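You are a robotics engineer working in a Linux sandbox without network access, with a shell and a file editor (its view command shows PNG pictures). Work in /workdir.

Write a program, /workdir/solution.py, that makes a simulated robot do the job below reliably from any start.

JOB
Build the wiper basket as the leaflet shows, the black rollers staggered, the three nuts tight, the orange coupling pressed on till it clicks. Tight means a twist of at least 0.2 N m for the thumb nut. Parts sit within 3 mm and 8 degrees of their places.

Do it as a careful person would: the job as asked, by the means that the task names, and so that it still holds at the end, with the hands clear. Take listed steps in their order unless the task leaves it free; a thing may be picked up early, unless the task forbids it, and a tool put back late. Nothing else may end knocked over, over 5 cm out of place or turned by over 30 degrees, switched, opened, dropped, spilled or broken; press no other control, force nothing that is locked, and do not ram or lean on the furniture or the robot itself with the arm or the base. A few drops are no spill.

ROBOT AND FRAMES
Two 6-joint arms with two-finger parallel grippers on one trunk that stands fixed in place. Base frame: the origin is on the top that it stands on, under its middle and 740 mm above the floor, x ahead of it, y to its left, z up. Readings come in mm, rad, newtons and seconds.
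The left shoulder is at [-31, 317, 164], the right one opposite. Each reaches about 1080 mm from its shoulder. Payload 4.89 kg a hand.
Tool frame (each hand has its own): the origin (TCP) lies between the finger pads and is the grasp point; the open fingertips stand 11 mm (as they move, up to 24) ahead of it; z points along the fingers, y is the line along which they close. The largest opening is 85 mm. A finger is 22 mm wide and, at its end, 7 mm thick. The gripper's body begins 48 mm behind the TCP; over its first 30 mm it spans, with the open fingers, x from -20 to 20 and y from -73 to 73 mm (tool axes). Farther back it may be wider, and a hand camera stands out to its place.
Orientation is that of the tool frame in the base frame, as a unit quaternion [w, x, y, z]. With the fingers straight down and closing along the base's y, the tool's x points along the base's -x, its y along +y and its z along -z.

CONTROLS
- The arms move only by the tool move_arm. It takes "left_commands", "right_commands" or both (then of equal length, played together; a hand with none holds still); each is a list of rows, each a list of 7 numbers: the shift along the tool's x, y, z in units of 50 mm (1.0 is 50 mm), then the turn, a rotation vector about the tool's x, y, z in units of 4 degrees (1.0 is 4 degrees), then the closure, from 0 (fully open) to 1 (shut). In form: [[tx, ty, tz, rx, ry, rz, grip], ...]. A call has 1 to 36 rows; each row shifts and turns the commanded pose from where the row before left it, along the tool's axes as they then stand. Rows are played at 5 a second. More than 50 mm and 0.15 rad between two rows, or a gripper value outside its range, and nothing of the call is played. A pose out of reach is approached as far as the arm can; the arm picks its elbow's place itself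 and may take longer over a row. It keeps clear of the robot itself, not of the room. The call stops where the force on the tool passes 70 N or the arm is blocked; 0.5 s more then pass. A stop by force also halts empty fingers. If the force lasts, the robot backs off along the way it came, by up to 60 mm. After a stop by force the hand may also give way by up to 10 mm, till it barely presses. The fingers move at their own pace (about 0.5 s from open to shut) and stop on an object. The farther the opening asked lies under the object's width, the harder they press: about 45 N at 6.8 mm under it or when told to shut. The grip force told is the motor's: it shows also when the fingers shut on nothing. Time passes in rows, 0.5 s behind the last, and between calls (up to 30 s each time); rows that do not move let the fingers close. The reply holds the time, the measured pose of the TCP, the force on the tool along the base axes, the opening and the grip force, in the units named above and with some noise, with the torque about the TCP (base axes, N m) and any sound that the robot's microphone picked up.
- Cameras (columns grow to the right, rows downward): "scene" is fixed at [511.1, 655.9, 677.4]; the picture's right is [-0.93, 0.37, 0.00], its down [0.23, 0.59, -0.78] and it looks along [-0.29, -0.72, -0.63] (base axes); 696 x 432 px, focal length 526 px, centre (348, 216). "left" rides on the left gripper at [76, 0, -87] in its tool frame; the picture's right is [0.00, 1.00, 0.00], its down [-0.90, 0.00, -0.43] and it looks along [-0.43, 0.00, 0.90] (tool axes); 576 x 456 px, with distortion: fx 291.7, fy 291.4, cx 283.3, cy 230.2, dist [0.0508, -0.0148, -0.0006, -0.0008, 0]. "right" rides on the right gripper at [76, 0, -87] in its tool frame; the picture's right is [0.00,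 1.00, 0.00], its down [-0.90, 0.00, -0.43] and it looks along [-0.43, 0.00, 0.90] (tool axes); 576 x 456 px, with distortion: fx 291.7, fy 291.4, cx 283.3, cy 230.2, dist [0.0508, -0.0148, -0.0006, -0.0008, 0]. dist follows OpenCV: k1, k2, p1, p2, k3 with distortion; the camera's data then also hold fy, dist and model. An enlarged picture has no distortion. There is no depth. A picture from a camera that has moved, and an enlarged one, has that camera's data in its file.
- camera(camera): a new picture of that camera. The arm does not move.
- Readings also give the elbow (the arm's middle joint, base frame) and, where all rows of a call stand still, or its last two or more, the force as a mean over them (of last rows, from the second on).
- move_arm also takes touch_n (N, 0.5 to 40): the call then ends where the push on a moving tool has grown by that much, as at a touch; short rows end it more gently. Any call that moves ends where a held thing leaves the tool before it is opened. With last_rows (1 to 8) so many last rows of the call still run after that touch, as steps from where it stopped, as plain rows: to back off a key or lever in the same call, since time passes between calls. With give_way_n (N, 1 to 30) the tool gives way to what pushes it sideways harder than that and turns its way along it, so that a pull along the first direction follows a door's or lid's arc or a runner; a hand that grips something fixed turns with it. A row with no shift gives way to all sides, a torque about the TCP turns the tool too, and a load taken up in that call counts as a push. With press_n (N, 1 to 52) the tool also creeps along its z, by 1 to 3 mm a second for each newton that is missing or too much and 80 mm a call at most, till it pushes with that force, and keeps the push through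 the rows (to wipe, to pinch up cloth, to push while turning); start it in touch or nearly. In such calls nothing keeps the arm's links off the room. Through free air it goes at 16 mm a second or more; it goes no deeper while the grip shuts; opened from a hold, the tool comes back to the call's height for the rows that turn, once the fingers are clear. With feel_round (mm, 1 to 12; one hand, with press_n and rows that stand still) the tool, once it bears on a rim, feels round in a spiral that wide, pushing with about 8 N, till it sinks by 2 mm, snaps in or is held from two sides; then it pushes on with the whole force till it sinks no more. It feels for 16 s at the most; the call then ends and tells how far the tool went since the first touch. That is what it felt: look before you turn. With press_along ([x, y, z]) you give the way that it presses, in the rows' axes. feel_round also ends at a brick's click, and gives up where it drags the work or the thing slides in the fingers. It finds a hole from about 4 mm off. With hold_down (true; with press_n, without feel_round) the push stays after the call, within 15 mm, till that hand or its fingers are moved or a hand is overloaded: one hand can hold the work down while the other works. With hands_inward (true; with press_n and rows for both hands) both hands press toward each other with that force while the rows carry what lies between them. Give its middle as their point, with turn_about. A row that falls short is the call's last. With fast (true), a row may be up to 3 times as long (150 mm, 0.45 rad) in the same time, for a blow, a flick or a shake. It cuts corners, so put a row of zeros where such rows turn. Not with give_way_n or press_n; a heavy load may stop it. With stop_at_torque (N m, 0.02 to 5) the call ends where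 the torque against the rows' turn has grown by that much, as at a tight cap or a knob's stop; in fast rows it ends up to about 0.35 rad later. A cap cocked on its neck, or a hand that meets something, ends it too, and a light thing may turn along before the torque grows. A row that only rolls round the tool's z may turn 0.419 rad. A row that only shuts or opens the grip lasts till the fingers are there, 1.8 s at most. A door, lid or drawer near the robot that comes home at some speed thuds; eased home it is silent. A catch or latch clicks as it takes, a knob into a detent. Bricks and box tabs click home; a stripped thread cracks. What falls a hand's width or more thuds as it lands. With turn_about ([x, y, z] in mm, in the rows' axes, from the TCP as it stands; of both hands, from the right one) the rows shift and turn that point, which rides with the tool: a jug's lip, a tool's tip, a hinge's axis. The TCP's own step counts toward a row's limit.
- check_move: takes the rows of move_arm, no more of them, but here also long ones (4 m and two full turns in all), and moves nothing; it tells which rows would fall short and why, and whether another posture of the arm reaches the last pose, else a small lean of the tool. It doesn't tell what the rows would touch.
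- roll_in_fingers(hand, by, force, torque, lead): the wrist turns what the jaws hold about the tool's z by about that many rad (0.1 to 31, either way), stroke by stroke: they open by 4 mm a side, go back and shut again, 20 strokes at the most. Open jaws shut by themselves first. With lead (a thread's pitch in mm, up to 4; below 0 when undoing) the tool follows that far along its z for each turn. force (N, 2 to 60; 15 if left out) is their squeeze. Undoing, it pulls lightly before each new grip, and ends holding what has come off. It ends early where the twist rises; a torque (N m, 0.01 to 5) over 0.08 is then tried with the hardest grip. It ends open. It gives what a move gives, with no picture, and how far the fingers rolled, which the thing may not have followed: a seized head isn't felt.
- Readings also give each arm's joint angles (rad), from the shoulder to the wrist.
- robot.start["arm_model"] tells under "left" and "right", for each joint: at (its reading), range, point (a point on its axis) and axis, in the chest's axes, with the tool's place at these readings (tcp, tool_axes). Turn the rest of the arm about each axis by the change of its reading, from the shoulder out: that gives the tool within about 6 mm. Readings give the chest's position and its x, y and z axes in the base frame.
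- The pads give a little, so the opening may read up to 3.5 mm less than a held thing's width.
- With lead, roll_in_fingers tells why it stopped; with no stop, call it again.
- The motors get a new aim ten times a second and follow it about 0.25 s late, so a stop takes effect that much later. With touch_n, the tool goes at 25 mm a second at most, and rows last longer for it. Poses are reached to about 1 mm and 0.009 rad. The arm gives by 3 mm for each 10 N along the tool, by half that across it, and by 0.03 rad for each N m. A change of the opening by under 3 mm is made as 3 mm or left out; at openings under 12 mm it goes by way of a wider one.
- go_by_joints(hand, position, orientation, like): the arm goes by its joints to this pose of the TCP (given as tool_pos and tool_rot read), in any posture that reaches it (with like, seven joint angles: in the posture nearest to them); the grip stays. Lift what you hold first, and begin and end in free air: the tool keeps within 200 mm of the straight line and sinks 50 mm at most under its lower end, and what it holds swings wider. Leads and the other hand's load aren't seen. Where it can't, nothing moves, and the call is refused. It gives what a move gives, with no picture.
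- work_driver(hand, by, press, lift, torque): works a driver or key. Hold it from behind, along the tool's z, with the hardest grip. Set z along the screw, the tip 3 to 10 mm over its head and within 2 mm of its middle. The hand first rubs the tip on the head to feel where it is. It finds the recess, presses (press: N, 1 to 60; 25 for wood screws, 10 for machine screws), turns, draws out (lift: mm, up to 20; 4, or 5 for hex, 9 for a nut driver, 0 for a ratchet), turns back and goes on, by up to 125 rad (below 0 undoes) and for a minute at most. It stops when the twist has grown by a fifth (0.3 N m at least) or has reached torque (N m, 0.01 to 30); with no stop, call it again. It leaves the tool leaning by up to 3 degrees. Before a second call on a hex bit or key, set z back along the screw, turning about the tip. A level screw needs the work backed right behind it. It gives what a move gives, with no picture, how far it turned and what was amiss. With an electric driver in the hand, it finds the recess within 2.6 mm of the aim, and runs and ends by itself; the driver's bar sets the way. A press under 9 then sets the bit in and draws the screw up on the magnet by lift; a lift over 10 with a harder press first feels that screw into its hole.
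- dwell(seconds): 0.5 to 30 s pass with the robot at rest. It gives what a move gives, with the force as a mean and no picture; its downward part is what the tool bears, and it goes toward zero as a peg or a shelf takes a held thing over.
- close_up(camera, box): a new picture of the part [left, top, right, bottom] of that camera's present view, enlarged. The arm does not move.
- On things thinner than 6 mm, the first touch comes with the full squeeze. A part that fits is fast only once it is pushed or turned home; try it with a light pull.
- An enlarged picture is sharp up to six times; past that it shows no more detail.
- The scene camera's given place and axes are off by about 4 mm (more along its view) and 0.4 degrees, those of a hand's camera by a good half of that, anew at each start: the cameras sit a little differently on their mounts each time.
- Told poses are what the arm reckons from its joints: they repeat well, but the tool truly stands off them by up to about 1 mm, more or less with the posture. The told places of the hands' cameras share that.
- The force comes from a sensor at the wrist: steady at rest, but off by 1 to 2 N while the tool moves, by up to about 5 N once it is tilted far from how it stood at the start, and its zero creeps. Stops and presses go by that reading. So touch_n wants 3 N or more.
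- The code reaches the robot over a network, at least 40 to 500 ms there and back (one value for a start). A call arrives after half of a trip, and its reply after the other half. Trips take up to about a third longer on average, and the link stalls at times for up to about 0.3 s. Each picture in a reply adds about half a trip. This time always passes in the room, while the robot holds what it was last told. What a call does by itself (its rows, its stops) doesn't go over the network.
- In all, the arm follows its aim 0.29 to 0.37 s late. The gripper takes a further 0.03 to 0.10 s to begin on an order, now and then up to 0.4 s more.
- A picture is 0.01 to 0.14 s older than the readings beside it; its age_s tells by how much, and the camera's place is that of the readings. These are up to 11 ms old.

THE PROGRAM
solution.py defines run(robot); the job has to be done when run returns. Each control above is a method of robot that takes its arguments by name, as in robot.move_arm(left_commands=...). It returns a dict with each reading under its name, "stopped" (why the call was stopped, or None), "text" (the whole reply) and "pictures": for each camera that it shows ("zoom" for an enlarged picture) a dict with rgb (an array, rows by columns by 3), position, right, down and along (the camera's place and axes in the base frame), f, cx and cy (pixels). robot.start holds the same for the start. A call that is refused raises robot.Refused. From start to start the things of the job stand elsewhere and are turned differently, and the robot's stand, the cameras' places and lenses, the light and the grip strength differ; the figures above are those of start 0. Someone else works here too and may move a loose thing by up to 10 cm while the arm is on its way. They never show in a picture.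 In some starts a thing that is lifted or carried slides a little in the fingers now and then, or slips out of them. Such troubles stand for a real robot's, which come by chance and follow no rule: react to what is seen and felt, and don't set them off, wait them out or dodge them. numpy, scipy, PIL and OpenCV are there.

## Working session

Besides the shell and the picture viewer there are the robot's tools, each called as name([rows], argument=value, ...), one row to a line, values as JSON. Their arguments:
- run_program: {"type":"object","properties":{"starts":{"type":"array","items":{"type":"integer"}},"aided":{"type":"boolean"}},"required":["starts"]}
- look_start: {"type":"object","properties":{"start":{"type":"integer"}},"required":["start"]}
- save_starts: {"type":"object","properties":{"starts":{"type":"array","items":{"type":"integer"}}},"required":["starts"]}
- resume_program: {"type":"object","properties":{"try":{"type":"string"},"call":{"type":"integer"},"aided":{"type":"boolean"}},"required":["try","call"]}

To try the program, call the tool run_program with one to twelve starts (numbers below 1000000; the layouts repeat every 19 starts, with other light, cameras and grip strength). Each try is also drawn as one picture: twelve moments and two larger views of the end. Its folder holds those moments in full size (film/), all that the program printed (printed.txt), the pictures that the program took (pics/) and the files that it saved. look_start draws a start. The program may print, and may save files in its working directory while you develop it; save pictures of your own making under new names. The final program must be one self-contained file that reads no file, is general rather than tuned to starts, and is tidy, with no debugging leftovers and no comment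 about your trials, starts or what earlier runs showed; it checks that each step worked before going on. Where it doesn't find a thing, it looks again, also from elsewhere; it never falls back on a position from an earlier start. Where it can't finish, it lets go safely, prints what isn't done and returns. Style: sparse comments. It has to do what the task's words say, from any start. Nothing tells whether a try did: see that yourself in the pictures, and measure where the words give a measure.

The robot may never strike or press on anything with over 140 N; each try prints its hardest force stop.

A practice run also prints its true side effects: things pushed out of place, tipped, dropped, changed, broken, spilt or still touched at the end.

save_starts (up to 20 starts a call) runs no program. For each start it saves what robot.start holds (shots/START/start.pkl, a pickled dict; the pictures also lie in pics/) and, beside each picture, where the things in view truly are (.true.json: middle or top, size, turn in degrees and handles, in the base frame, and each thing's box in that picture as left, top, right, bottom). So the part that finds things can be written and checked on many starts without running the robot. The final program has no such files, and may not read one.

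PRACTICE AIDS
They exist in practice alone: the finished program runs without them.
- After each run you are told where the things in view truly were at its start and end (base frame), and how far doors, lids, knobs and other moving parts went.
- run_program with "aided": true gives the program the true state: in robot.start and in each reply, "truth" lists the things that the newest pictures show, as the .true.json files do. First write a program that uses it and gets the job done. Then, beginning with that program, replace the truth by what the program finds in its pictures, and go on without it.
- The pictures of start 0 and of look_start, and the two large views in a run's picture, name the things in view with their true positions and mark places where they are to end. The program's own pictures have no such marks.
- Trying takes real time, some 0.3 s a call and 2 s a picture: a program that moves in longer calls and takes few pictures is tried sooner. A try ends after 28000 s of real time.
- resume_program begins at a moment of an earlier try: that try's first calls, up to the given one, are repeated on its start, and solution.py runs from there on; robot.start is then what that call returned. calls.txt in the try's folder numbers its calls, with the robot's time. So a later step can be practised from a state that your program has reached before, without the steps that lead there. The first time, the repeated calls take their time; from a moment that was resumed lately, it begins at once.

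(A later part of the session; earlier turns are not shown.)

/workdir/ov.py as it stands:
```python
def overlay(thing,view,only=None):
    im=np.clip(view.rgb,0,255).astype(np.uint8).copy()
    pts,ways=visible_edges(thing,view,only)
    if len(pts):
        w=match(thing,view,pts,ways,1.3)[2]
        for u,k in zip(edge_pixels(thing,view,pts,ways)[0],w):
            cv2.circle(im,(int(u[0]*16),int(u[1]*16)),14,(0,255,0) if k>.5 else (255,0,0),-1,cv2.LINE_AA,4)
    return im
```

```bash
cd /workdir && cat src/1_core.py src/2_motion.py
```

```text
"""Builds the wiper basket: nine rollers, top plate, three thumb nuts, drive coupling.

Lengths are in mm, angles in rad. A tool pose is (x, y, z, yaw, tilt): the jaws close along a level
line, the hand camera stands toward the azimuth yaw, and tilt leans the wrist toward the camera.
"""
import cv2
import numpy as np
from scipy.spatial.transform import Rotation

PI = np.pi
DEG = PI / 180
UP = np.array([0.0, 0.0, 1.0])
SIDE = {'left': 1, 'right': -1}
FULL_GAP = 85.0
CAMERA_AT = np.array([76.0, 0.0, -87.0])


class Trouble(Exception):
    """A step did not work."""


class NoWay(Trouble):
    """A hand cannot get to where it is needed."""


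# ---------------------------------------------------------------- geometry

def wrap(angle, period=2 * PI):
    return (angle + period / 2) % period - period / 2


def norm(v):
    return np.sqrt(np.sum(np.square(v), axis=-1))


def dot(a, b):
    return np.sum(a * b, axis=-1)


def unit(v):
    return v / np.maximum(norm(v), 1e-9)[..., None]


def heading(angle):
    angle = np.asarray(angle, float)
    return np.stack([np.cos(angle), np.sin(angle), 0 * angle], -1)


def turn(rotvec):
    return Rotation.from_rotvec(rotvec).as_matrix()


def tool_axes(pose):
    """Rotation matrices (columns x, y, z) of one pose or of an array of poses."""
    pose = np.asarray(pose, float)
    out, tilt = heading(pose[..., 3]), pose[..., 4, None]
    x = out * np.cos(tilt) - UP * np.sin(tilt)
    z = -out * np.sin(tilt) - UP * np.cos(tilt)
    return np.stack([x, np.cross(z, x), z], -1)


def pose_of(position, axes):
    yaw = np.arctan2(axes[0, 1], -axes[1, 1])
    return np.r_[position, yaw, np.arctan2(-axes[2, 0], -axes[2, 2])]


def shifted(pose, shift):
    return np.asarray(pose, float) + np.r_[shift, 0, 0]


def tip_reach(gap):
    """How far the fingertips stand ahead of the TCP."""
    return np.sqrt(57.1 ** 2 - (gap / 2 - 5.1) ** 2) - 32.4


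def chain(a, b, radius, count):
    """Spheres (x, y, z, r) along the line from a to b."""
    share = np.linspace(0, 1, count)[:, None]
    centres = np.asarray(a)[..., None, :] * (1 - share) + np.asarray(b)[..., None, :] * share
    return np.concatenate([centres, np.full(centres.shape[:-1] + (1,), radius)], -1)


def hand_spheres(gap):
    """The gripper and its camera as spheres in the tool frame."""
    y, z = gap / 2, tip_reach(gap)
    half = [(0, y + 24, z - 46, 12), (0, y / 2 + 42, z - 66, 13), (0, 58, z - 86, 15), (0, 18, -80, 24)]
    for x in (-1, 1):
        half += [(6.5 * x, y + 4, z - 5, 5.5), (5 * x, y + 7, z - 15, 8), (5 * x, y + 7, z - 29, 8),
                 (9 * x, y + 9, z - 44, 10), (10 * x, y / 2 + 11, z / 2 - 54, 10), (9 * x, 9, -60, 12)]
    half = np.array(half, float)
    rest = [(0, 0, -112, 41), (0, 0, -150, 42), (0, 0, -195, 42), (-41, 0, -86, 20), (-41, 0, -105, 20),
            (81, 0, -98, 20), (55, 0, -112, 13)]
    return np.concatenate([half, half * [1, -1, 1, 1], rest])


class Posture:
    """Joint angles and link spheres of one arm for an array of tool poses (elbow up, wrist ahead)."""

    def __init__(self, side, poses):
        poses = np.atleast_2d(poses)
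        self.tcp, self.axes = poses[:, :3], tool_axes(poses)
        x, z = self.axes[..., 0], self.axes[..., 2]
        base = np.array([60.0, 420.0 * side, 164.0])
        wrist3 = self.tcp - 242 * z
        span = norm((wrist3 - base)[:, :2])
        swing = np.arctan2(*(wrist3 - base)[:, 1::-1].T) + side * np.arcsin(134 / np.maximum(span, 135))
        ahead = heading(swing)
        inward = side * np.cross(ahead, UP)

        def leaning(angle):
            return np.sin(angle)[:, None] * ahead + np.cos(angle)[:, None] * UP

        link = leaning(wrap(np.arctan2(dot(z, ahead), z[:, 2]) - PI) + PI / 2)
        wrist2 = wrist3 - 100 * link
        out, rise = dot(wrist2 - base, ahead), wrist2[:, 2] - base[2]
        bend = np.arccos(np.clip((out ** 2 + rise ** 2 - 425 ** 2 - 392 ** 2) / (2 * 425 * 392), -1, 1))
        lift = np.arctan2(out, rise) - np.arctan2(392 * np.sin(bend), 425 + 392 * np.cos(bend))
        self.roll = -side * np.arctan2(dot(np.cross(-link, x), z), dot(-link, x))
        self.bend = bend
        self.ok = ((span > 160) & (bend > 0.3) & (bend < 2.73) & (lift > -1.5) & (np.abs(wrap(swing)) < 2.8)
                   & (np.abs(self.roll) < 2.95) & (np.abs(dot(z, inward)) < 0.93))
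        shoulder = base + 138 * inward
        elbow = shoulder + 425 * leaning(lift)
        foot = np.broadcast_to(base, shoulder.shape)
        self.trunk = np.concatenate([chain(foot - 150 * UP, foot - 110 * UP, 76, 2),
                                     chain(foot - 70 * UP, foot + 10 * UP, 66, 3),
                                     chain(foot + 50 * inward, shoulder + 12 * inward, 68, 3),
                                     chain(shoulder, elbow, 56, 11)[:, 1:]], 1)
        self.forearm = np.concatenate([chain(elbow, elbow - 131 * inward, 64, 4),
                                       chain(elbow - 131 * inward, wrist2 - 127 * inward, 44, 11)[:, 1:]], 1)
        self.wrist = np.concatenate([chain(wrist2 - 145 * inward, wrist2, 46, 4),
                                     chain(wrist2 - 20 * link, wrist3, 46, 4),
                                     chain(wrist3 - 20 * z, wrist3, 46, 2)], 1)

    def carry(self, spheres):
        """Spheres of the tool frame, in the base frame."""
        centres = self.tcp[:, None] + np.einsum('nij,kj->nki', self.axes, spheres[:, :3])
        radii = np.broadcast_to(spheres[:, 3:], centres.shape[:-1] + (1,))
        return np.concatenate([centres, radii], -1)

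    def spheres(self, gap):
        return np.concatenate([self.trunk, self.forearm, self.wrist, self.carry(hand_spheres(gap))], 1)


def gap_between(a, b):
    """Least gap between two sets of spheres, for each pose."""
    squared = (np.sum(a[..., :3] ** 2, -1)[..., :, None] + np.sum(b[..., :3] ** 2, -1)[..., None, :]
               - 2 * a[..., :3] @ np.swapaxes(b[..., :3], -1, -2))
    return (np.sqrt(np.maximum(squared, 0)) - a[..., :, None, 3] - b[..., None, :, 3]).min((-1, -2))


def gap_to_posts(spheres, posts):
    """Least gap between spheres and upright cylinders (x, y, radius, bottom, top), for each pose."""
    if not len(posts) or not len(spheres):
        return np.full(len(spheres), np.inf)
    s, p = spheres[..., None, :], np.asarray(posts, float)
    across = np.hypot(s[..., 0] - p[:, 0], s[..., 1] - p[:, 1]) - p[:, 2]
    along = np.maximum(s[..., 2] - p[:, 4], p[:, 3] - s[..., 2])
    gap = np.hypot(np.maximum(across, 0), np.maximum(along, 0)) + np.minimum(np.maximum(across, along), 0)
    return (gap - s[..., 3]).min((-1, -2))


MAST_POSTS = [(0, 0, 51, 0, 50), (0, 0, 44, 50, 90), (-80, 0, 37, 86, 122), (-35, 0, 30, 86, 106),
              (10, 0, 30, 86, 106), (40, 0, 30, 86, 106), (62, 12, 17, 86, 106), (62, -12, 17, 86, 106)]
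MAST_POLE = chain([0, 0, 105.0], [-155, 0, 810.0], 22, 30)
MAST_SPHERES = np.concatenate([MAST_POLE] + [
    chain([x, y, low + 0.5 * min(r, (high - low) / 2)], [x, y, high - 0.8 * min(r, (high - low) / 2)], r, 2)
    for x, y, r, low, high in MAST_POSTS])


# ---------------------------------------------------------------- motion

class Room:
    """What the arms have to keep clear of."""

    def __init__(self):
        self.hands = []
        self.things = []
        self.basket = None
        self.leaflet = None

    def other(self, hand):
        return next(other for other in self.hands if other is not hand)

    def blockers(self):
        return np.concatenate([hand.spheres(hand.pose) for hand in self.hands] + [MAST_SPHERES])

    def fixed_gap(self, s):
        x, y, z, r = np.moveaxis(s, -1, 0)
        gap = np.maximum(620 - np.abs(y), z - 280)
        if self.leaflet is None:
            return (np.minimum.reduce([gap, 620 - x, x + 280]) - r).min(-1)
        foot, back = self.leaflet[:2], heading(self.leaflet[2])[:2]
        deep, aside = (s[..., :2] - foot) @ back, (s[..., :2] - foot) @ [-back[1], back[0]]
        board = np.maximum.reduce([0.45 * z - 0.89 * deep, -deep, np.abs(aside) - 210, z - 266, deep - 200])
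        wall = (self.leaflet[3] - x) * np.sign(back[0])
        return (np.minimum.reduce([gap, board, wall]) - r).min(-1)

    def slack(self, hand, poses, gap=None, load=None, skip=None, now=False):
        """For each pose, the room that is left beyond the safety margins; below zero it is not safe.

        The other hand counts as parked, unless the question is for now.
        """
        shape, poses = np.shape(poses)[:-1], np.reshape(poses, (-1, 5))
        arm = Posture(hand.side, poses)
        tool = arm.carry(hand_spheres(hand.gap if gap is None else gap))
        floor = (tool[..., 2] - tool[..., 3]).min(-1) - (270 if self.leaflet is None else 0)
        own = [gap_between(tool, arm.trunk[:, :2]) - 10, gap_between(tool, arm.trunk[:, 2:]) - 21,
               gap_between(arm.wrist, arm.trunk) - 28, gap_between(tool, arm.forearm) - 20]
        if load is not None:
            tool = np.concatenate([tool, arm.carry(load)], 1)
            own.append(gap_between(arm.carry(load), arm.trunk) - 4)
        whole = np.concatenate([tool, arm.wrist, arm.forearm, arm.trunk[:, 5:]], 1)
        loose = [post for thing in self.things if thing is not skip for post in thing.posts()]
        gaps = own + [3 * floor, gap_to_posts(tool, MAST_POSTS) - 6, gap_between(whole, MAST_POLE) - 12,
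                      self.fixed_gap(whole) - 10, gap_to_posts(tool, loose) - 4]
        if self.basket is not None and skip is not self.basket:
            gaps.append(gap_to_posts(tool, self.basket.posts()) - 2)
        other = self.other(hand)
        gaps.append(gap_between(whole, other.spheres(other.pose if now else other.parking)) - 22)
        self.why = gaps
        return np.where(arm.ok, np.min(gaps, 0), -99.0).reshape(shape)


def stride(a, b):
    """The length of a step between two poses, with turns counted at the camera's radius."""
    return max(norm(b[:3] - a[:3]), 150 * np.hypot(b[3] - a[3], 1.5 * (b[4] - a[4])))


def line(a, b, spacing=10.0):
    return np.linspace(a, b, int(stride(a, b) / spacing) + 2)


class Hand:
    def __init__(self, robot, name, room):
        self.robot, self.name, self.room, self.side = robot, name, room, SIDE[name]
        self.asked_gap = FULL_GAP
        self.parking = np.array([300, 440 * self.side, 330, PI, 0])
        self.held = None
        self.mount = np.zeros(6)
        self.note(robot.start)
        self.aim = (self.position, self.axes)
        self.lens = robot.start['pictures'][name]
        self.eye_axes = self.axes.T @ View(self.lens).axes
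        room.hands.append(self)

    def note(self, reply):
        self.reply = reply
        w, x, y, z = reply[self.name + '_tool_rot']
        self.position = np.array(reply[self.name + '_tool_pos'], float)
        self.axes = Rotation.from_quat([x, y, z, w]).as_matrix()
        self.pose = pose_of(self.position, self.axes)
        self.gap = float(np.clip(reply[self.name + '_finger_gap'], 0, FULL_GAP))
        self.force = np.array(reply.get(self.name + '_mean force', reply[self.name + '_contact_force']), float)
        self.torque = np.array(reply[self.name + '_wrist_torque'], float)

    def call(self, control, **arguments):
        """Runs a control that leaves the tool where it likes."""
        self.note(getattr(self.robot, control)(**arguments))
        self.rebase()
        return self.reply

    def rebase(self):
        """Takes the readings for the commanded pose, but keeps a commanded lean that they bear out."""
        axes = tool_axes(np.r_[self.pose[:4], pose_of(*self.aim)[4]])
        self.aim = (self.position, axes if norm(axes - self.axes).max() < 0.012 else self.axes)

    def spheres(self, pose):
        return Posture(self.side, pose).spheres(self.gap)[0]

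    def load(self):
        return None if self.held is None else self.held.spheres()

    def row(self, shift=(0, 0, 0), spin=(0, 0, 0), gap=None):
        closure = 1 - (self.asked_gap if gap is None else gap) / FULL_GAP
        return [float(value) for value in np.r_[np.divide(shift, 50), np.divide(spin, 4 * DEG), closure]]

    def rows(self, poses):
        rows, (position, axes) = [], self.aim
        for pose in poses:
            ahead = tool_axes(pose)
            spin = Rotation.from_matrix(axes.T @ ahead).as_rotvec()
            rows.append(self.row(axes.T @ (pose[:3] - position), spin))
            position, axes = pose[:3], ahead
        return rows

    def play(self, poses, **options):
        """Plays one row for each pose; tells why the call stopped, if it did."""
        self.note(self.robot.move_arm(**{self.name + '_commands': self.rows(poses)}, **options))
        self.aim = (poses[-1][:3].copy(), tool_axes(poses[-1]))
        off = norm(self.aim[0] - self.position) + 100 * norm(self.aim[1] - self.axes).max()
        if self.reply['stopped'] or 'press_n' in options or off > 3:
            self.rebase()
        return self.reply['stopped']

    def aimed(self):
        pose = pose_of(*self.aim)
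        pose[3] = self.pose[3] + wrap(pose[3] - self.pose[3])
        return pose

    def follow(self, waypoints, pace=None, **options):
        """Goes straight from one waypoint to the next, easing in and out."""
        pace = pace or (36.0 if self.held is None else 26.0)
        calls, last = [[]], self.aimed()
        for goal in waypoints:
            need = max(norm(goal[:3] - last[:3]) / pace, np.hypot(*(goal - last)[3:]) / 0.135)
            pieces = int(need / 30) + 1
            for start, end in zip(*(lambda p: (p[:-1], p[1:]))(np.linspace(last, goal, pieces + 1))):
                count = int(np.ceil(need / pieces)) + (2 if need > 0.3 else 1)
                ramp = np.minimum(np.minimum(np.arange(1, count + 1), np.arange(count, 0, -1)), 3)
                if ramp.max() * need / pieces > ramp.sum():
                    ramp = np.r_[ramp[:count // 2], ramp.max(), ramp[count // 2:]]
                if len(calls[-1]) + len(ramp) > 35:
                    calls.append([])
                calls[-1] += list(start + np.outer(np.cumsum(ramp) / ramp.sum(), end - start))
            last = goal
        for poses in calls:
            stopped = self.play(poses + poses[-1:], **options)
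            if stopped:
                return stopped
            if norm(poses[-1][:3] - self.position) > 6 or abs(wrap(poses[-1][3] - self.pose[3])) > 0.06:
                return 'fell short'
        return None

    def near(self, pose):
        """The pose with its yaw unwound toward the present one."""
        pose = np.array(pose, float)
        pose[3] = self.pose[3] + wrap(pose[3] - self.pose[3])
        return pose

    def straight(self, pose, **options):
        return self.follow([self.near(pose)], **options)

    def line_up(self, pose):
        """Goes straight to a pose in free air and takes out the offset that the readings still show."""
        self.go([self.near(pose)])
        for _ in range(4):
            error = self.position - pose[:3]
            error[np.abs(error) < [0.6, 0.6, 0.9]] = 0
            if not error.any():
                break
            self.aim = (self.aim[0] + error, self.aim[1])
            self.play([pose] * 2)

    def set_gap(self, gap):
        self.asked_gap = float(np.clip(gap, 0, FULL_GAP))
        self.note(self.robot.move_arm(**{self.name + '_commands': [self.row()] * 2}))

    def twist(self, turns, **options):
        """Rolls the upright tool on the spot; each turn is (yaw to reach, angle per row, gap)."""
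        rows, yaw = [], self.aimed()[3]
        for goal, step, gap in turns:
            angle, yaw, self.asked_gap = wrap(yaw - goal), goal, gap
            count = max(int(np.ceil(abs(angle) / step)), 1)
            rows += [self.row(spin=[0, 0, angle / count * (abs(angle) > 1e-6)])] * count
        place = self.aim[0]
        self.call('move_arm', **{self.name + '_commands': rows}, **options)
        if 'press_n' not in options and norm(place - self.position) < 3:
            self.aim = (place, self.aim[1])
        return self.reply['stopped']

    def passable(self, waypoints, spare):
        poses = np.concatenate([line(a, b) for a, b in zip(waypoints, waypoints[1:])])
        arm = Posture(self.side, poses)
        if np.abs(np.diff(arm.roll)).max() > 1:
            return False
        slack = self.room.slack(self, poses, load=self.load(), now=True)
        way = np.r_[0, np.cumsum([stride(a, b) for a, b in zip(poses, poses[1:])])]
        ends = np.minimum(slack[0] - 1.5 + 0.15 * np.maximum(way - 60, 0),
                          max(slack[-1], 0) - 1.5 + 0.15 * np.maximum(way[-1] - way - 60, 0))
        return bool(np.all(slack >= np.minimum(spare, np.minimum(ends, np.maximum(ends, spare)))))

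    def route(self, goal):
        """Waypoints of a clear way to the goal, or None."""
        start, goal = self.aimed(), self.near(goal)
        other = goal - [0, 0, 0, np.copysign(2 * PI, goal[3] - start[3]), 0]
        rolls = Posture(self.side, np.concatenate([line(start, goal, 30)])).roll
        goals = [goal, other] if np.abs(np.diff(rolls)).max() < 1 else [other, goal]
        low = max(start[2], goal[2])
        levels = [low] + [z for z in (110, 160, 215, 270, 330) if z > low + 15]
        chance = np.random.default_rng(0)

        def at(pose, z):
            return shifted(pose, [0, 0, z - pose[2]])

        def ways():
            for end in goals:
                yield [end]
                for z in levels:
                    yield [at(start, z), at(end, z), end]
            for i in range(120):
                end, z = goals[i % 4 == 3], chance.uniform(low, max(low, 340))
                via = at(start + (end - start) * chance.uniform(0, 1, 5), z)
                via[:2] += chance.normal(0, 70, 2)
                yield [at(start, z), via, at(end, z), end]

        for way in ways():
            if self.passable([start] + way, 10):
                return [b for a, b in zip([start] + way, way) if stride(a, b) > 0.01] or [goal]
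        return None

    def travel(self, goal):
        way = self.route(goal)
        if way is None:
            raise NoWay(f'the {self.name} hand has no clear way')
        self.go(way)

    def travel_to_best(self, poses, slack, cost=0):
        """Goes to the cheapest of the safe poses that can be got to; gives its index."""
        cost = self.effort(poses, slack) + cost
        for i in [i for i in np.argsort(cost) if slack[i] > 0][:30]:
            way = self.route(poses[i])
            if way is not None:
                self.go(way)
                return i
        raise NoWay(f'the {self.name} hand has no clear way')

    def effort(self, poses, slack):
        return (2.5 * np.maximum(14 - slack, 0) + 4 * np.abs(wrap(poses[:, 3] - self.pose[3]))
                + 30 * np.maximum(np.abs(Posture(self.side, poses).roll) - 2.5, 0))

    def park(self):
        if stride(self.pose, self.near(self.parking)) > 5:
            self.travel(self.parking)

    def go(self, way):
        stopped = self.follow(way)
        if stopped:
            raise Trouble(f'the {self.name} hand was stopped: {stopped}')

    def sight(self, position, axes):
        """The view, without a picture, that the camera would have from this place of the tool."""
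        ways = dict(zip(('right', 'down', 'along'), (axes @ self.eye_axes).T))
        return View({**self.lens, **ways, 'position': position + axes @ CAMERA_AT})

    def look(self, points=None):
        """A new picture from the hand's camera, enlarged to the points if there are any."""
        if points is None:
            picture = self.robot.camera(camera=self.name)['pictures'][self.name]
        else:
            size = np.array(self.lens['rgb'].shape[1::-1])
            pixels = np.clip(self.sight(self.position, self.axes).project(points), 0, size)
            half = size / 2 * np.clip(((np.ptp(pixels, axis=0) + 16) / size).max(), 1 / 5, 1)
            middle = np.clip((pixels.min(0) + pixels.max(0)) / 2, half, size - half)
            box = [int(edge) for edge in np.round(np.r_[middle - half, middle + half])]
            picture = self.robot.close_up(camera=self.name, box=box)['pictures']['zoom']
        view = View(picture, self.mount, self.room.blockers())
        view.fingers = (self.position, self.axes, self.gap)
        view.load = self.held and self.held.moved(self.position, self.axes)
        return view
```

```bash
cd /workdir && cat src/3_parts.py src/4_vision.py
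```

```text
# ---------------------------------------------------------------- the parts

ROD_CIRCLE = 36.0
RING_TOP = 14.0
SHOULDER = 131.0
STUD_TOP = 146.0
PLATE_TOP = 5.0


def roller_outline(length):
    return [(5.5, 2.5), (8, 0), (12, 0), (13, 1), (13, length - 1), (12, length), (8, length), (5.5, length - 2.5)]


# Outlines (radius, height) of the turned parts, anticlockwise round the material.
OUTLINE = {
    'long roller': roller_outline(45),
    'short roller': roller_outline(25),
    'nut': [(3.5, 0), (6.5, 0), (6.5, 5), (13, 5), (13, 16), (3.5, 16)],
    'coupling': [(0, 0), (12.5, 0), (12.5, 23), (11.5, 24), (0, 24)],
    'hex': [(0, 24), (7, 24), (7, 31), (0, 31)],
    'plate': [(0, 0), (48.5, 0), (48.5, PLATE_TOP), (11, PLATE_TOP), (11, 27), (10, 28), (6, 28), (6, 38.5), (4.5, 40), (0, 40)],
    'frame': [(23.7, 0), (48.5, 0), (48.5, RING_TOP), (23.7, RING_TOP)],
    'hole': [(3.5, PLATE_TOP)],
    'rod': [(0, RING_TOP), (5, RING_TOP), (5, SHOULDER), (2.92, SHOULDER), (2.92, 144.4), (2, STUD_TOP), (0, STUD_TOP)],
}
HEIGHT = {kind: max(z for _, z in outline) for kind, outline in OUTLINE.items()}
HEIGHT.update(frame=STUD_TOP, coupling=HEIGHT['hex'])
RADIUS = {kind: max(r for r, _ in outline) for kind, outline in OUTLINE.items()}
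COLOUR = {'long roller': 'pale', 'short roller': 'dark', 'nut': 'brass', 'coupling': 'orange', 'plate': 'pale',
          'frame': 'pale'}
KIT = {'frame': 1, 'plate': 1, 'long roller': 6, 'short roller': 3, 'nut': 3, 'coupling': 1}
TRIAD = np.arange(3) * 2 * PI / 3


class Thing:
    """A part and its pose: origin is the middle of its underside, the z of axes runs up through it."""

    def __init__(self, kind, origin, axes=None):
        self.kind = kind
        self.origin = np.array(origin, float)
        self.axes = np.eye(3) if axes is None else axes

    def at(self, height):
        return self.origin + height * self.axes[:, 2]

    def middle(self):
        return self.at(HEIGHT[self.kind] / 2)

    def upright(self):
        return self.axes[2, 2] > 0.9

    def moved(self, position, axes):
        """The same thing, taken out of the frame (position, axes)."""
        return Thing(self.kind, position + axes @ self.origin, axes @ self.axes)

    def within(self, position, axes):
        """The same thing, told in the frame (position, axes)."""
        return self.moved(-axes.T @ position, axes.T)

    def posts(self):
        x, y, z = self.origin
        if self.kind == 'plate' and self.upright():
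            return [(x, y, RADIUS['plate'], z, z + PLATE_TOP), (x, y, 11, z, z + 28), (x, y, 6, z, z + 40)]
        if self.upright():
            return [(x, y, RADIUS[self.kind], z, z + HEIGHT[self.kind])]
        return [(x, y, r + 2, z - r, z + r) for x, y, z, r in self.spheres()]

    def spheres(self):
        r, h = RADIUS[self.kind], HEIGHT[self.kind]
        if self.kind != 'plate':
            return chain(self.at(min(r - 3, h / 2)), self.at(max(h - r + 3, h / 2)), r + 0.5, 3)
        rim = heading(np.arange(20) * PI / 10)
        local = np.concatenate([44 * rim, 24 * rim[::2]]) + 2 * UP
        return np.c_[self.origin + local @ self.axes.T, np.full(len(local), 6.0)]

    def bounds(self, margin=0.0):
        """Points round its lower and its upper rim."""
        rim = (RADIUS[self.kind] + margin) * heading(np.arange(12) * PI / 6) @ self.axes.T
        return np.concatenate([self.origin + rim, self.at(HEIGHT[self.kind]) + rim])

    def solids(self):
        """The turned pieces that it consists of, each with its place in the thing's own frame."""
        if self.kind == 'coupling':
            return [('coupling', np.zeros(3)), ('hex', np.zeros(3))]
        extra = {'frame': 'rod', 'plate': 'hole'}.get(self.kind)
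        return [(self.kind, np.zeros(3))] + [(extra, ROD_CIRCLE * way) for way in heading(TRIAD) if extra]


class Basket(Thing):
    """The frame with the parts that are on it. Its x points to the front rod; the rods count anticlockwise."""

    def __init__(self, origin):
        super().__init__('frame', origin)
        self.fitted = []

    def spin(self):
        return np.arctan2(self.axes[1, 0], self.axes[0, 0])

    def level(self):
        self.origin, self.axes = self.at(100) * [1, 1, 0], turn(self.spin() * UP)

    def placed(self, kind, place):
        return Thing(kind, place).moved(self.origin, self.axes)

    def solids(self):
        return super().solids() + [(piece, place + offset) for kind, place in self.fitted
                                   for piece, offset in Thing(kind, place).solids()]

    def posts(self):
        posts = [(*self.origin[:2], RADIUS['frame'], 0, RING_TOP)]
        for x, y, _ in self.origin + ROD_CIRCLE * heading(TRIAD) @ self.axes.T:
            posts += [(x, y, 5, 0, SHOULDER), (x, y, 3, 0, STUD_TOP)]
        return posts + [post for kind, place in self.fitted for post in self.placed(kind, place).posts()]


# ---------------------------------------------------------------- pictures

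def ramp(value, low, high):
    return np.clip((value - low) / (high - low), 0, 1)


def sample(image, pixels):
    """Bilinear values of an image at an array of pixels; zero outside it."""
    flat = np.clip(pixels, -9, 9999).reshape(-1, 2).astype(np.float32)
    width = 4096 if len(flat) > 4096 else max(len(flat), 1)
    padded = np.zeros((-(-max(len(flat), 1) // width) * width, 2), np.float32)
    padded[:len(flat)] = flat
    values = cv2.remap(image, padded.reshape(-1, width, 2), None, cv2.INTER_LINEAR)
    return values.reshape((-1,) + image.shape[2:])[:len(flat)].reshape(pixels.shape[:-1] + image.shape[2:])


class View:
    """A picture with its camera. mount corrects the camera's told place: a shift and a turn in its own axes."""

    def __init__(self, picture, mount=(0, 0, 0, 0, 0, 0), blockers=None):
        self.rgb = np.asarray(picture['rgb'], np.float32)
        self.told = (np.array(picture['position'], float),
                     Rotation.from_matrix(np.array([picture[k] for k in ('right', 'down', 'along')]).T).as_matrix())
        self.focal = np.array([picture['f'], picture.get('fy', picture['f'])])
        self.centre = np.array([picture['cx'], picture['cy']])
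        self.dist = picture.get('dist')
        self.blockers = blockers
        self.fingers = self.load = None
        self.cache = {}
        self.remount(mount)

    def remount(self, mount):
        position, axes = self.told
        self.position, self.axes = position + axes @ mount[:3], axes @ turn(mount[3:])

    def depth(self, points):
        return (points - self.position) @ self.axes[:, 2]

    def project(self, points):
        local = (points - self.position) @ self.axes
        flat = np.clip(local[..., :2] / np.maximum(local[..., 2:], 1), -1.6, 1.6)
        if self.dist is not None:
            k1, k2, p1, p2, k3 = self.dist
            x, y = flat[..., 0], flat[..., 1]
            q = x * x + y * y
            gain = 1 + q * (k1 + q * (k2 + q * k3))
            flat = np.stack([x * gain + 2 * p1 * x * y + p2 * (q + 2 * x * x),
                             y * gain + 2 * p2 * x * y + p1 * (q + 2 * y * y)], -1)
        return flat * self.focal + self.centre

    def clear(self):
        """One where the robot does not stand in the way."""
        if 'clear' not in self.cache:
            mask = np.ones(self.rgb.shape[:2], np.float32)
            for *centre, radius in self.blockers if self.blockers is not None else []:
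                sight = centre - self.position
                if self.depth(np.array(centre)) > radius + 3:
                    a = unit(np.cross(sight, [0.3, 0.5, 0.8]))
                    rim = heading(np.arange(16) * PI / 8) @ [a, np.cross(unit(sight), a), a]
                    outline = self.project(centre + (radius + 2) * rim)
                    cv2.fillConvexPoly(mask, cv2.convexHull(outline.astype(np.int32)), 0)
            self.cache['clear'] = mask
        return self.cache['clear']

    def free_sight(self, points):
        """Which points lie in the picture, with neither the fingers nor what they hold in the way."""
        pixels = self.project(points)
        free = np.all((pixels > 4) & (pixels < np.array(self.rgb.shape[1::-1]) - 5), -1)
        if self.fingers is not None:
            position, axes, gap = self.fingers
            eye, local = (self.position - position) @ axes, (points - position) @ axes
            rays = local[:, None] + np.linspace(0.01, 0.9, 60)[:, None] * (eye - local)[:, None]
            x, y, z = np.abs(rays[..., 0]), np.abs(rays[..., 1]) - gap / 2, rays[..., 2] - tip_reach(gap)
            finger = (x < 12) & (y > -0.5) & (y < 15) & (z < 1)
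            linkage = (x < 20.5) & (y > -3) & (y < 45) & (z < -35)
            free &= ~(finger | linkage).any(1)
        if self.load is not None:
            free &= ~hidden_by(self.load, points, self.position)
        return free & (gap_to_posts(chain(points, self.position, 0, 30)[:, 1:], MAST_POSTS) > 0)

    def colours(self):
        """How well each pixel fits the bench and the parts' colours, judged against the bench's blue."""
        if 'colours' not in self.cache:
            red, green, blue = np.moveaxis(np.log(cv2.GaussianBlur(self.rgb, (0, 0), 0.7) + 6), -1, 0)
            cool, light = blue - red, (red + green + blue) / 3
            bluish = (cool > 0.17) & (self.clear() > 0) & (light > 3.6)
            if bluish.mean() < 0.02:
                bluish = cool >= np.quantile(cool, 0.9)
            tint = np.median(cool[bluish])
            hue = ramp(cool, 0.3 * tint, 0.58 * tint)
            weight = np.float32((hue > 0.9) & (light > np.median(light[bluish]) - 0.7))
            shade = light - ((cv2.blur(weight * light, (61, 61)) + 0.01 * np.median(light[bluish]))
                             / (cv2.blur(weight, (61, 61)) + 0.01))
            orange = ramp(red - green, 0.3, 0.5)
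            brass = ramp(green - blue + np.median((blue - green)[bluish]), 0.24, 0.34) * (1 - orange)
            dark = ramp(-shade, 0.35, 0.65)
            other = np.maximum(1 - hue, ramp(shade, 0.4, 0.6))
            pale = other * (1 - orange) * (1 - brass) * (1 - dark)
            self.cache['colours'] = {
                'bench': (1 - other) * (1 - ramp(-shade, 0.6, 0.9)), 'orange': orange, 'pale': pale,
                'brass': np.maximum(brass, 0.5 * pale * ramp(red, 5.4, 5.5)),
                'dark': np.maximum(dark, other * ramp(-shade, -0.1, 0.2)) * (1 - orange) * (1 - brass)}
        return self.cache['colours']

    def shows(self, colour, points):
        """For each row of points, the mean fit of a colour and the share of them that is in view."""
        pixels = self.project(points)
        seen = sample(self.clear(), pixels) * (self.depth(points) > 1)
        fit = sample(np.float32(self.colours()[colour]), pixels)
        return (fit * seen).sum(-1) / np.maximum(seen.sum(-1), 1e-3), seen.mean(-1)


# ---------------------------------------------------------------- finding things

def grid(x0, x1, y0, y1, step, z=0.0):
    x, y = np.meshgrid(np.arange(x0, x1, step), np.arange(y0, y1, step), indexing='ij')
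    return np.stack([x, y, np.full(x.shape, z)], -1)


def bench_map(views, points):
    """The share of the views that show bare bench at these points, and how many views see them."""
    fits, seen = np.moveaxis([view.shows('bench', points[..., None, :]) for view in views], 1, 0)
    return (fits * seen).sum(0) / np.maximum(seen.sum(0), 1e-3), seen.sum(0)


def find_leaflet(views):
    """The middle of the leaflet's lower edge, the direction into it and the x of the wall behind it."""
    xs = np.arange(-400.0, 700, 5)
    points = grid(-400, 700, -600, 600, 5.0)
    fit, seen = bench_map(views, points)
    bare = np.float32(fit * (seen > 0.5))
    ahead = bare[(xs > 440) & (xs < 600)].sum() > bare[(xs > -260) & (xs < -100)].sum()
    known = np.float32(np.minimum(seen, 1) * (2 * fit - 1))
    along, ends = np.linspace(-200, 200, 41), np.array([-235, -228, -221, 221, 228, 235.0])
    outer = np.r_[np.c_[np.full(41, -7.0), along], np.c_[np.full(6, 8.0), ends]]
    inner = np.r_[np.c_[np.full(41, 7.0), along], np.c_[np.full(41, 30.0), 0.9 * along]]
    feet = (grid(270, 480, -260, 260, 4.0) if ahead else grid(-190, 0, -260, 260, 4.0)).reshape(-1, 3)[:, :2]
    best = (-np.inf, None)
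    for angle in np.arange(-22, 23, 2) * DEG + (0 if ahead else PI):
        spin = turn(angle * UP)[:2, :2]
        score = sum(sign * sample(known, ((feet[:, None] + marks @ spin.T - [-400, -600]) / 5)[..., ::-1]).mean(-1)
                    for sign, marks in ((1, outer), (-1, inner)))
        if score.max() > best[0]:
            best = (score.max(), np.r_[feet[score.argmax()], angle])
    if best[0] < 0.7:
        return None
    front = xs[(bare > 0.6).sum(1) >= 20].max()
    return np.r_[best[1], 625 if ahead else np.clip(front - 690, -400, -280)]


def silhouette_score(views, kind, middles, axes, length):
    """How well the views show a cylinder of this kind's colour, with bench round it, at each of the places."""
    radius, total, weight = RADIUS[kind], 0, 0.25
    for view in views:
        sight = unit(middles - view.position)
        first = unit(np.cross(sight, [0.6, 0.8, 0.0]))
        ways = np.einsum('kj,jnc->nkc', heading(np.arange(16) * PI / 8)[:, :2], [first, np.cross(sight, first)])
        axis = axes[:, None]
        lengthwise = dot(ways, axis)[..., None]
        rim = (middles[:, None] + np.clip(20 * lengthwise, -1, 1) * axis * length / 2
               + radius * unit(ways - lengthwise * axis))
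        margin = 7 if radius > 20 else 3.2
        bare, seen = view.shows('bench', rim - margin * ways)
        colour, _ = view.shows(COLOUR[kind], rim - (margin + 3) * ways)
        around, seen_around = view.shows('bench', rim + (margin + 1) * ways)
        score = (1 - bare) * ramp(colour, 0.1, 0.8) * ramp(around, 0.15, 0.95)
        if radius > 20:
            hole, _ = view.shows('bench', middles[:, None] + 9 * ways)
            score = score * (ramp(hole, 0.1, 0.5) if kind == 'frame' else 1 - ramp(hole, 0.2, 0.6))
        trust = ramp(seen, 0.5, 0.9) * ramp(seen_around, 0.3, 0.7) * ramp(-sight[:, 2], 0.2, 0.8)
        trust = trust * np.minimum(1.5 * view.focal[0] / norm(middles - view.position), 1)
        total, weight = total + trust * score, weight + trust
    return total / weight


# Where the bulk of a standing part lies: the height of its middle, and its length.
BULK = {'long roller': (22.5, 45), 'short roller': (12.5, 25), 'nut': (10.5, 11), 'coupling': (12, 24),
        'plate': (3, 2), 'frame': (12, 4)}


def find_things(views, wanted, taken, area=(-90, 450, -440, 440)):
    """Standing parts in the views, the likeliest first: at most wanted[kind] of a kind, none on a taken place."""
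    hits = []
    for kind in (kind for kind, count in wanted.items() if count > 0):
        height, length = BULK[kind]
        cells = grid(*area, 2.0, height)
        size = int(RADIUS[kind] * 0.8) | 1
        hint = np.max([cv2.blur(np.float32(view.shows(COLOUR[kind], cells[..., None, :])[0]), (size, size))
                       for view in views], 0)
        cells = cells[hint > 0.4]
        score = silhouette_score(views, kind, cells, np.broadcast_to(UP, cells.shape), length)
        while len(cells) and score.max() > 0.38:
            distance = norm(cells - cells[score.argmax()])
            near = (distance < 8) & (score > 0.85 * score.max())
            hits.append((score.max(), Thing(kind, cells[near].mean(0) * [1, 1, 0])))
            cells, score = cells[distance > RADIUS[kind]], score[distance > RADIUS[kind]]
    found = []
    for score, thing in sorted(hits, key=lambda hit: -hit[0]):
        apart = all(norm((thing.origin - other.middle())[:2]) > RADIUS[thing.kind] + RADIUS[other.kind] - 4
                    for other in found + taken)
        if apart and sum(other.kind == thing.kind for other in found) < wanted[thing.kind]:
            thing.score = score
            found.append(thing)
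    return found
```

```bash
cd /workdir && cat src/5_fit.py dev.py exp.py off.py
```

```text
# ---------------------------------------------------------------- measuring things by their edges

def cross_section(outline):
    """The material of a turned piece on a 0.1 mm raster (height by radius), a hair smaller than it is."""
    mask = np.zeros((1500, 520), np.uint8)
    cv2.fillPoly(mask, [np.int32(np.round(10 * np.array(outline))) + [0, 10]], 1)
    return cv2.erode(mask, np.ones((5, 5), np.uint8)) > 0


SECTION = {kind: cross_section(outline) for kind, outline in OUTLINE.items()}


def hidden_by(thing, points, eye):
    """Which of the points (base frame) the thing hides from the eye."""
    steps = np.r_[0.5, 1, 1.6, 2.4, np.arange(3.5, 170, 2.5)]
    rays = (points[:, None] + steps[:, None] * unit(eye - points)[:, None] - thing.origin) @ thing.axes
    hidden = np.zeros(len(points), bool)
    for kind, place in thing.solids():
        local = rays - place
        row = np.clip(local[..., 2] * 10 + 10.5, 0, 1499).astype(int)
        column = np.clip(np.hypot(local[..., 0], local[..., 1]) * 10 + 0.5, 0, 519).astype(int)
        hidden |= SECTION[kind][row, column].any(1)
    return hidden


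def visible_edges(thing, view, only=None):
    """Points on the edges that the view should show, and the edges' directions, in the thing's own frame."""
    eye = (view.position - thing.origin) @ thing.axes
    points, ways = [], []
    for kind, place in thing.solids():
        if kind == 'hex' or only is not None and not only(kind, place):
            continue
        outline = OUTLINE[kind]
        for (r, z), (r2, z2) in zip(outline, outline[1:] + outline[:1]):
            if r > 0:
                angles = np.linspace(0, 2 * PI, int(np.clip(7 * r, 28, 130)), endpoint=False)
                points.append(place + r * heading(angles) + z * UP)
                ways.append(heading(angles + PI / 2))
            sight = eye - place
            if r == r2 and 0 < r < norm(sight[:2]) and z2 > z + 2:
                heights = np.linspace(z + 0.7, z2 - 0.7, int(np.clip(z2 - z, 4, 30)))[:, None]
                for sign in (-1, 1):
                    side = heading(np.arctan2(sight[1], sight[0]) + sign * np.arccos(r / norm(sight[:2])))
                    points.append(place + r * side + heights * UP)
                    ways.append(np.tile(UP, (len(heights), 1)))
    points, ways = np.concatenate(points), np.concatenate(ways)
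    world = thing.origin + points @ thing.axes.T
    keep = (world[:, 2] > -1) & view.free_sight(world)
    keep[keep] = ~hidden_by(thing, world[keep], view.position)
    return points[keep], ways[keep]


def edge_pixels(thing, view, points, ways):
    pixels = view.project(thing.origin + points @ thing.axes.T)
    along = unit(view.project(thing.origin + (points + 0.1 * ways) @ thing.axes.T) - pixels)
    return pixels, along[:, ::-1] * [1, -1]


def edge_strength(view, pixels, normals, blur):
    """The colour step across each normal, in units of the picture's grain."""
    if blur not in view.cache:
        smooth = cv2.GaussianBlur(np.sqrt(view.rgb + 4), (0, 0), blur)
        slopes = [cv2.Sobel(smooth, cv2.CV_32F, *order, ksize=3) / 8 for order in ((1, 0), (0, 1))]
        grain = max(np.median(norm(slopes[0][::3, ::3])), 0.035 / blur)
        view.cache[blur] = [slope / grain for slope in slopes]
    across, down = (sample(slope, pixels) for slope in view.cache[blur])
    return norm(across * normals[..., :1] + down * normals[..., 1:])


def scale_of(thing, view):
    """Pixels per mm at the thing."""
    return view.focal[0] / max(view.depth(thing.middle()), 30)


def search(thing, view, shifts, only=None):
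    """Moves the thing by the shift at which its edges fit the view best; gives that fit."""
    points, ways = visible_edges(thing, view, only)
    if len(points) < 10:
        return 0.0
    step = len(points) // 300 + 1
    points, ways = points[::step], ways[::step]
    normals = edge_pixels(thing, view, points, ways)[1]
    pixels = view.project(thing.origin + shifts[:, None] + points @ thing.axes.T)
    blur = max(round(0.45 * scale_of(thing, view)), 1)
    strength = edge_strength(view, pixels, normals, blur)
    stray = edge_strength(view, pixels, normals[:, ::-1] * [1, -1], blur)
    score = (np.maximum(strength - 1.5 * stray, 0) / (strength + 8)).mean(1)
    thing.origin = thing.origin + shifts[score.argmax()]
    return score.max()


def match(thing, view, points, ways, reach):
    """For each edge point, the picture's edge within about reach pixels: pixels, normals and weights."""
    pixels, normals = edge_pixels(thing, view, points, ways)
    offsets = np.arange(-int(2.5 * reach) - 2, int(2.5 * reach) + 3.0)
    ray = pixels[:, None] + offsets[:, None] * normals[:, None]
    along = normals[:, None, ::-1] * [1.5, -1.5]
    profile = np.mean([edge_strength(view, ray + k * along, normals[:, None], 1.2) for k in (-1, 0, 1)], 0)
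    before, here, after = profile[:, :-2], profile[:, 1:-1], profile[:, 2:]
    peak = (here > before) & (here >= after)
    place = offsets[1:-1] + 0.5 * (after - before) / np.where(peak, 2 * here - before - after, 1) * peak
    weights = peak * ramp(here, 2.0, 5.0) * (0.5 + here / (2 * here + 30) * 2) * np.exp(-0.5 * (place / reach) ** 2)
    total = weights.sum(1)
    offset = (weights * place).sum(1) / np.maximum(total, 1e-9)
    return pixels + offset[:, None] * normals, normals, np.minimum(total, 1)


def least_squares(residuals, spread, rounds=2):
    """Gauss-Newton from zero; spread tells how far each unknown is expected to stray."""
    spread = np.asarray(spread, float)
    x = np.zeros(len(spread))
    for _ in range(rounds):
        error = residuals(x * spread)
        slope = np.array([residuals((x + 1e-3 * e) * spread) - error for e in np.eye(len(x))]).T / 1e-3
        x -= np.linalg.solve(slope.T @ slope + np.eye(len(x)), slope.T @ error + x)
    return x * spread


def nudged(thing, change):
    """Origin and axes after a shift and a turn about the thing's middle, both in the base frame."""
    spin = turn(change[3:])
    return thing.middle() + change[:3] + spin @ (thing.origin - thing.middle()), spin @ thing.axes


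def misfit(origin, axes, view, points, targets, normals, weights):
    return np.sqrt(weights) * dot(view.project(origin + points @ axes.T) - targets, normals)


SLIDE = np.array([[5, 0, 0, 0, 0, 0], [0, 5, 0, 0, 0, 0]], float)
SLIDE_AND_SPIN = np.vstack([SLIDE, [0, 0, 0, 0, 0, 0.1]])


def refine(thing, view, freedoms, only=None, reach=1.2):
    """Fits the thing to the view's edges along the freedoms (rows of shift and turn); gives the share that fits."""
    scale = scale_of(thing, view)
    for i, pixels in enumerate(np.geomspace(max(reach * scale, 1.3), 1.3, 10)):
        if i % 5 == 0:
            points, ways = visible_edges(thing, view, only)
            if len(points) < 10:
                return 0.0
        pairs = (points, *match(thing, view, points, ways, pixels))
        change = least_squares(lambda x: misfit(*nudged(thing, x @ freedoms), view, *pairs), np.ones(len(freedoms)), 1)
        thing.origin, thing.axes = nudged(thing, change @ freedoms)
    thing.pairs = pairs
    return float(pairs[-1].mean())


def best_spin(thing, view, only=None):
    """Turns a three-fold thing about its axis to where its edges fit best."""
    start, best = thing.axes, (-1, None)
    for angle in np.arange(-60, 60, 2.5) * DEG:
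        thing.axes = start @ turn(angle * UP)
        best = max(best, (search(thing, view, np.zeros((1, 3)), only), angle))
    thing.axes = start @ turn(best[1] * UP)


def measure(thing, view, reach=12.0, spin=False):
    """Finds a thing that rests on the bench near its expected place; gives the share of its edges that fit."""
    shifts = grid(-reach, reach + 0.1, -reach, reach + 0.1, 1.0).reshape(-1, 3)
    if spin:
        search(thing, view, shifts, lambda kind, place: kind == thing.kind)
        refine(thing, view, SLIDE, lambda kind, place: kind == thing.kind)
        best_spin(thing, view, lambda kind, place: kind != thing.kind)
    else:
        search(thing, view, shifts)
    round_thing = thing.upright() and thing.kind not in ('frame', 'plate')
    return refine(thing, view, SLIDE if round_thing else SLIDE_AND_SPIN, reach=2.0 if spin else 1.2)


import pickle, os, glob, traceback
from PIL import Image
exec(open('/workdir/ov.py').read())
CLOCK=[0.0]; COUNT=[0]; CALLS=[0]; MOVES=[0]
def fmt(a):
    if isinstance(a,np.ndarray): return '['+' '.join(f'{x:.1f}' for x in a.ravel())+']'
    if isinstance(a,(float,np.floating)): return f'{a:.2f}'
    return str(a)
def note(*a,pic=None):
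    tag=''
    if pic:
        COUNT[0]+=1; tag=f' #{COUNT[0]}'
        Image.fromarray(overlay(pic[1],pic[0])).save(f'ov_{COUNT[0]:03d}.jpg',quality=90)
        v=dict(pic[0].__dict__); v['cache']={}; v['rgb']=np.uint8(v['rgb']); v['load']=v['load'] and (v['load'].kind,v['load'].origin,v['load'].axes)
        pickle.dump((v,pic[1].kind,pic[1].origin,pic[1].axes,getattr(pic[1],'fitted',None)),open(f'ov_{COUNT[0]:03d}.pkl','wb'))
    open('log.txt','a').write(f'{CLOCK[0]:.0f} '+' '.join(map(fmt,a))+tag+'\n')
class Proxy:
    def __init__(s,r): s.r=r; s.start=r.start; s.Refused=r.Refused
    def __getattr__(s,n):
        def f(**k):
            x=getattr(s.r,n)(**k); CLOCK[0]=x.get('clock',CLOCK[0]); CALLS[0]+=1
            if 'clock' in x: MOVES[0]=CALLS[0]
            if x.get('stopped') or 'sound' in x['text'] or 'heard' in x['text']: note('   !',n,str(x.get('stopped'))[:75],{k:v for k,v in x.items() if 'sound' in k or 'hear' in k})
            return x
        return f
def save(job,k):
    class P(pickle.Pickler):
        def persistent_id(s,o):
            if isinstance(o,Proxy): return 'robot'
            if isinstance(o,type) and globals().get(o.__name__) is o and o.__name__ in('Job','Hand','Room','Thing','Basket','View'): return o.__name__
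    P(open(f'ck_{k:02d}.pkl','wb')).dump(job); note(f'=== step {k} last move call {MOVES[0]}')
def restore(path,robot):
    class U(pickle.Unpickler):
        def persistent_load(s,p): return robot if p=='robot' else globals()[p]
    return U(open(path,'rb')).load()
def run(robot):
    robot=Proxy(robot); first=0
    if robot.start.get('clock',1)>0:
        path=open('/workdir/resume.txt').read().strip(); job=restore('/workdir/'+path,robot); first=int(path[-6:-4])
        for h in job.hands: h.parking=np.array([300,440*h.side,330,PI,0])
    else: job=Job(robot)
    try:
        for k,(name,*a) in list(enumerate(STEPS))[first:]:
            save(job,k)
            getattr(job,name)(*a)
    except Exception:
        note('FAILED',traceback.format_exc()[-700:]); print(traceback.format_exc()[-200:])

def tight(self):
    hand,rod=self.hand,1; start,end=self.swing(hand,rod); z0=hand.position
    def show(t): note(t,hand.pose[:3]-z0,(hand.pose[3]-start)/DEG,hand.gap,hand.force,hand.torque*100)
    hand.twist([(start,.4,NUT_OPEN),(start,1,NUT_OPEN)]); show('open'); t0=hand.torque[2]
    hand.twist([(start,1,0)]*2); show('shut'); hand.twist([(start,1,0)]*4,press_n=40); show('pressed'); out=[]
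    for j in range(1,16):
        hand.twist([(start-j*2*DEG,DEG,0)]); out.append(round((hand.torque[2]-t0)*100))
        if hand.torque[2]-t0>.6: break
    note('  torque',out); show('end'); y=hand.aimed()[3]; hand.twist([(y,1,0)]*4,press_n=1); show('eased'); hand.set_gap(34); show('open')
    self.find_nut(hand,rod,self.height)
    hand.go([shifted(hand.aimed(),[0,0,45])]); self.basket.fitted.append(('nut',rod_place(1,136))); self.find_basket(hand)
Job.tight=tight
STEPS+=[('tight',)]
import sys,time,os
src=open('/workdir/solution.py').read(); exec(src)
def note(*a,pic=None): print(*map(fmt,a))
def ck(path): return restore(path,None)
WHY='t-foot t-trunk w-trunk t-fore floor mastposts pole fixed loose basket other'.split()
```

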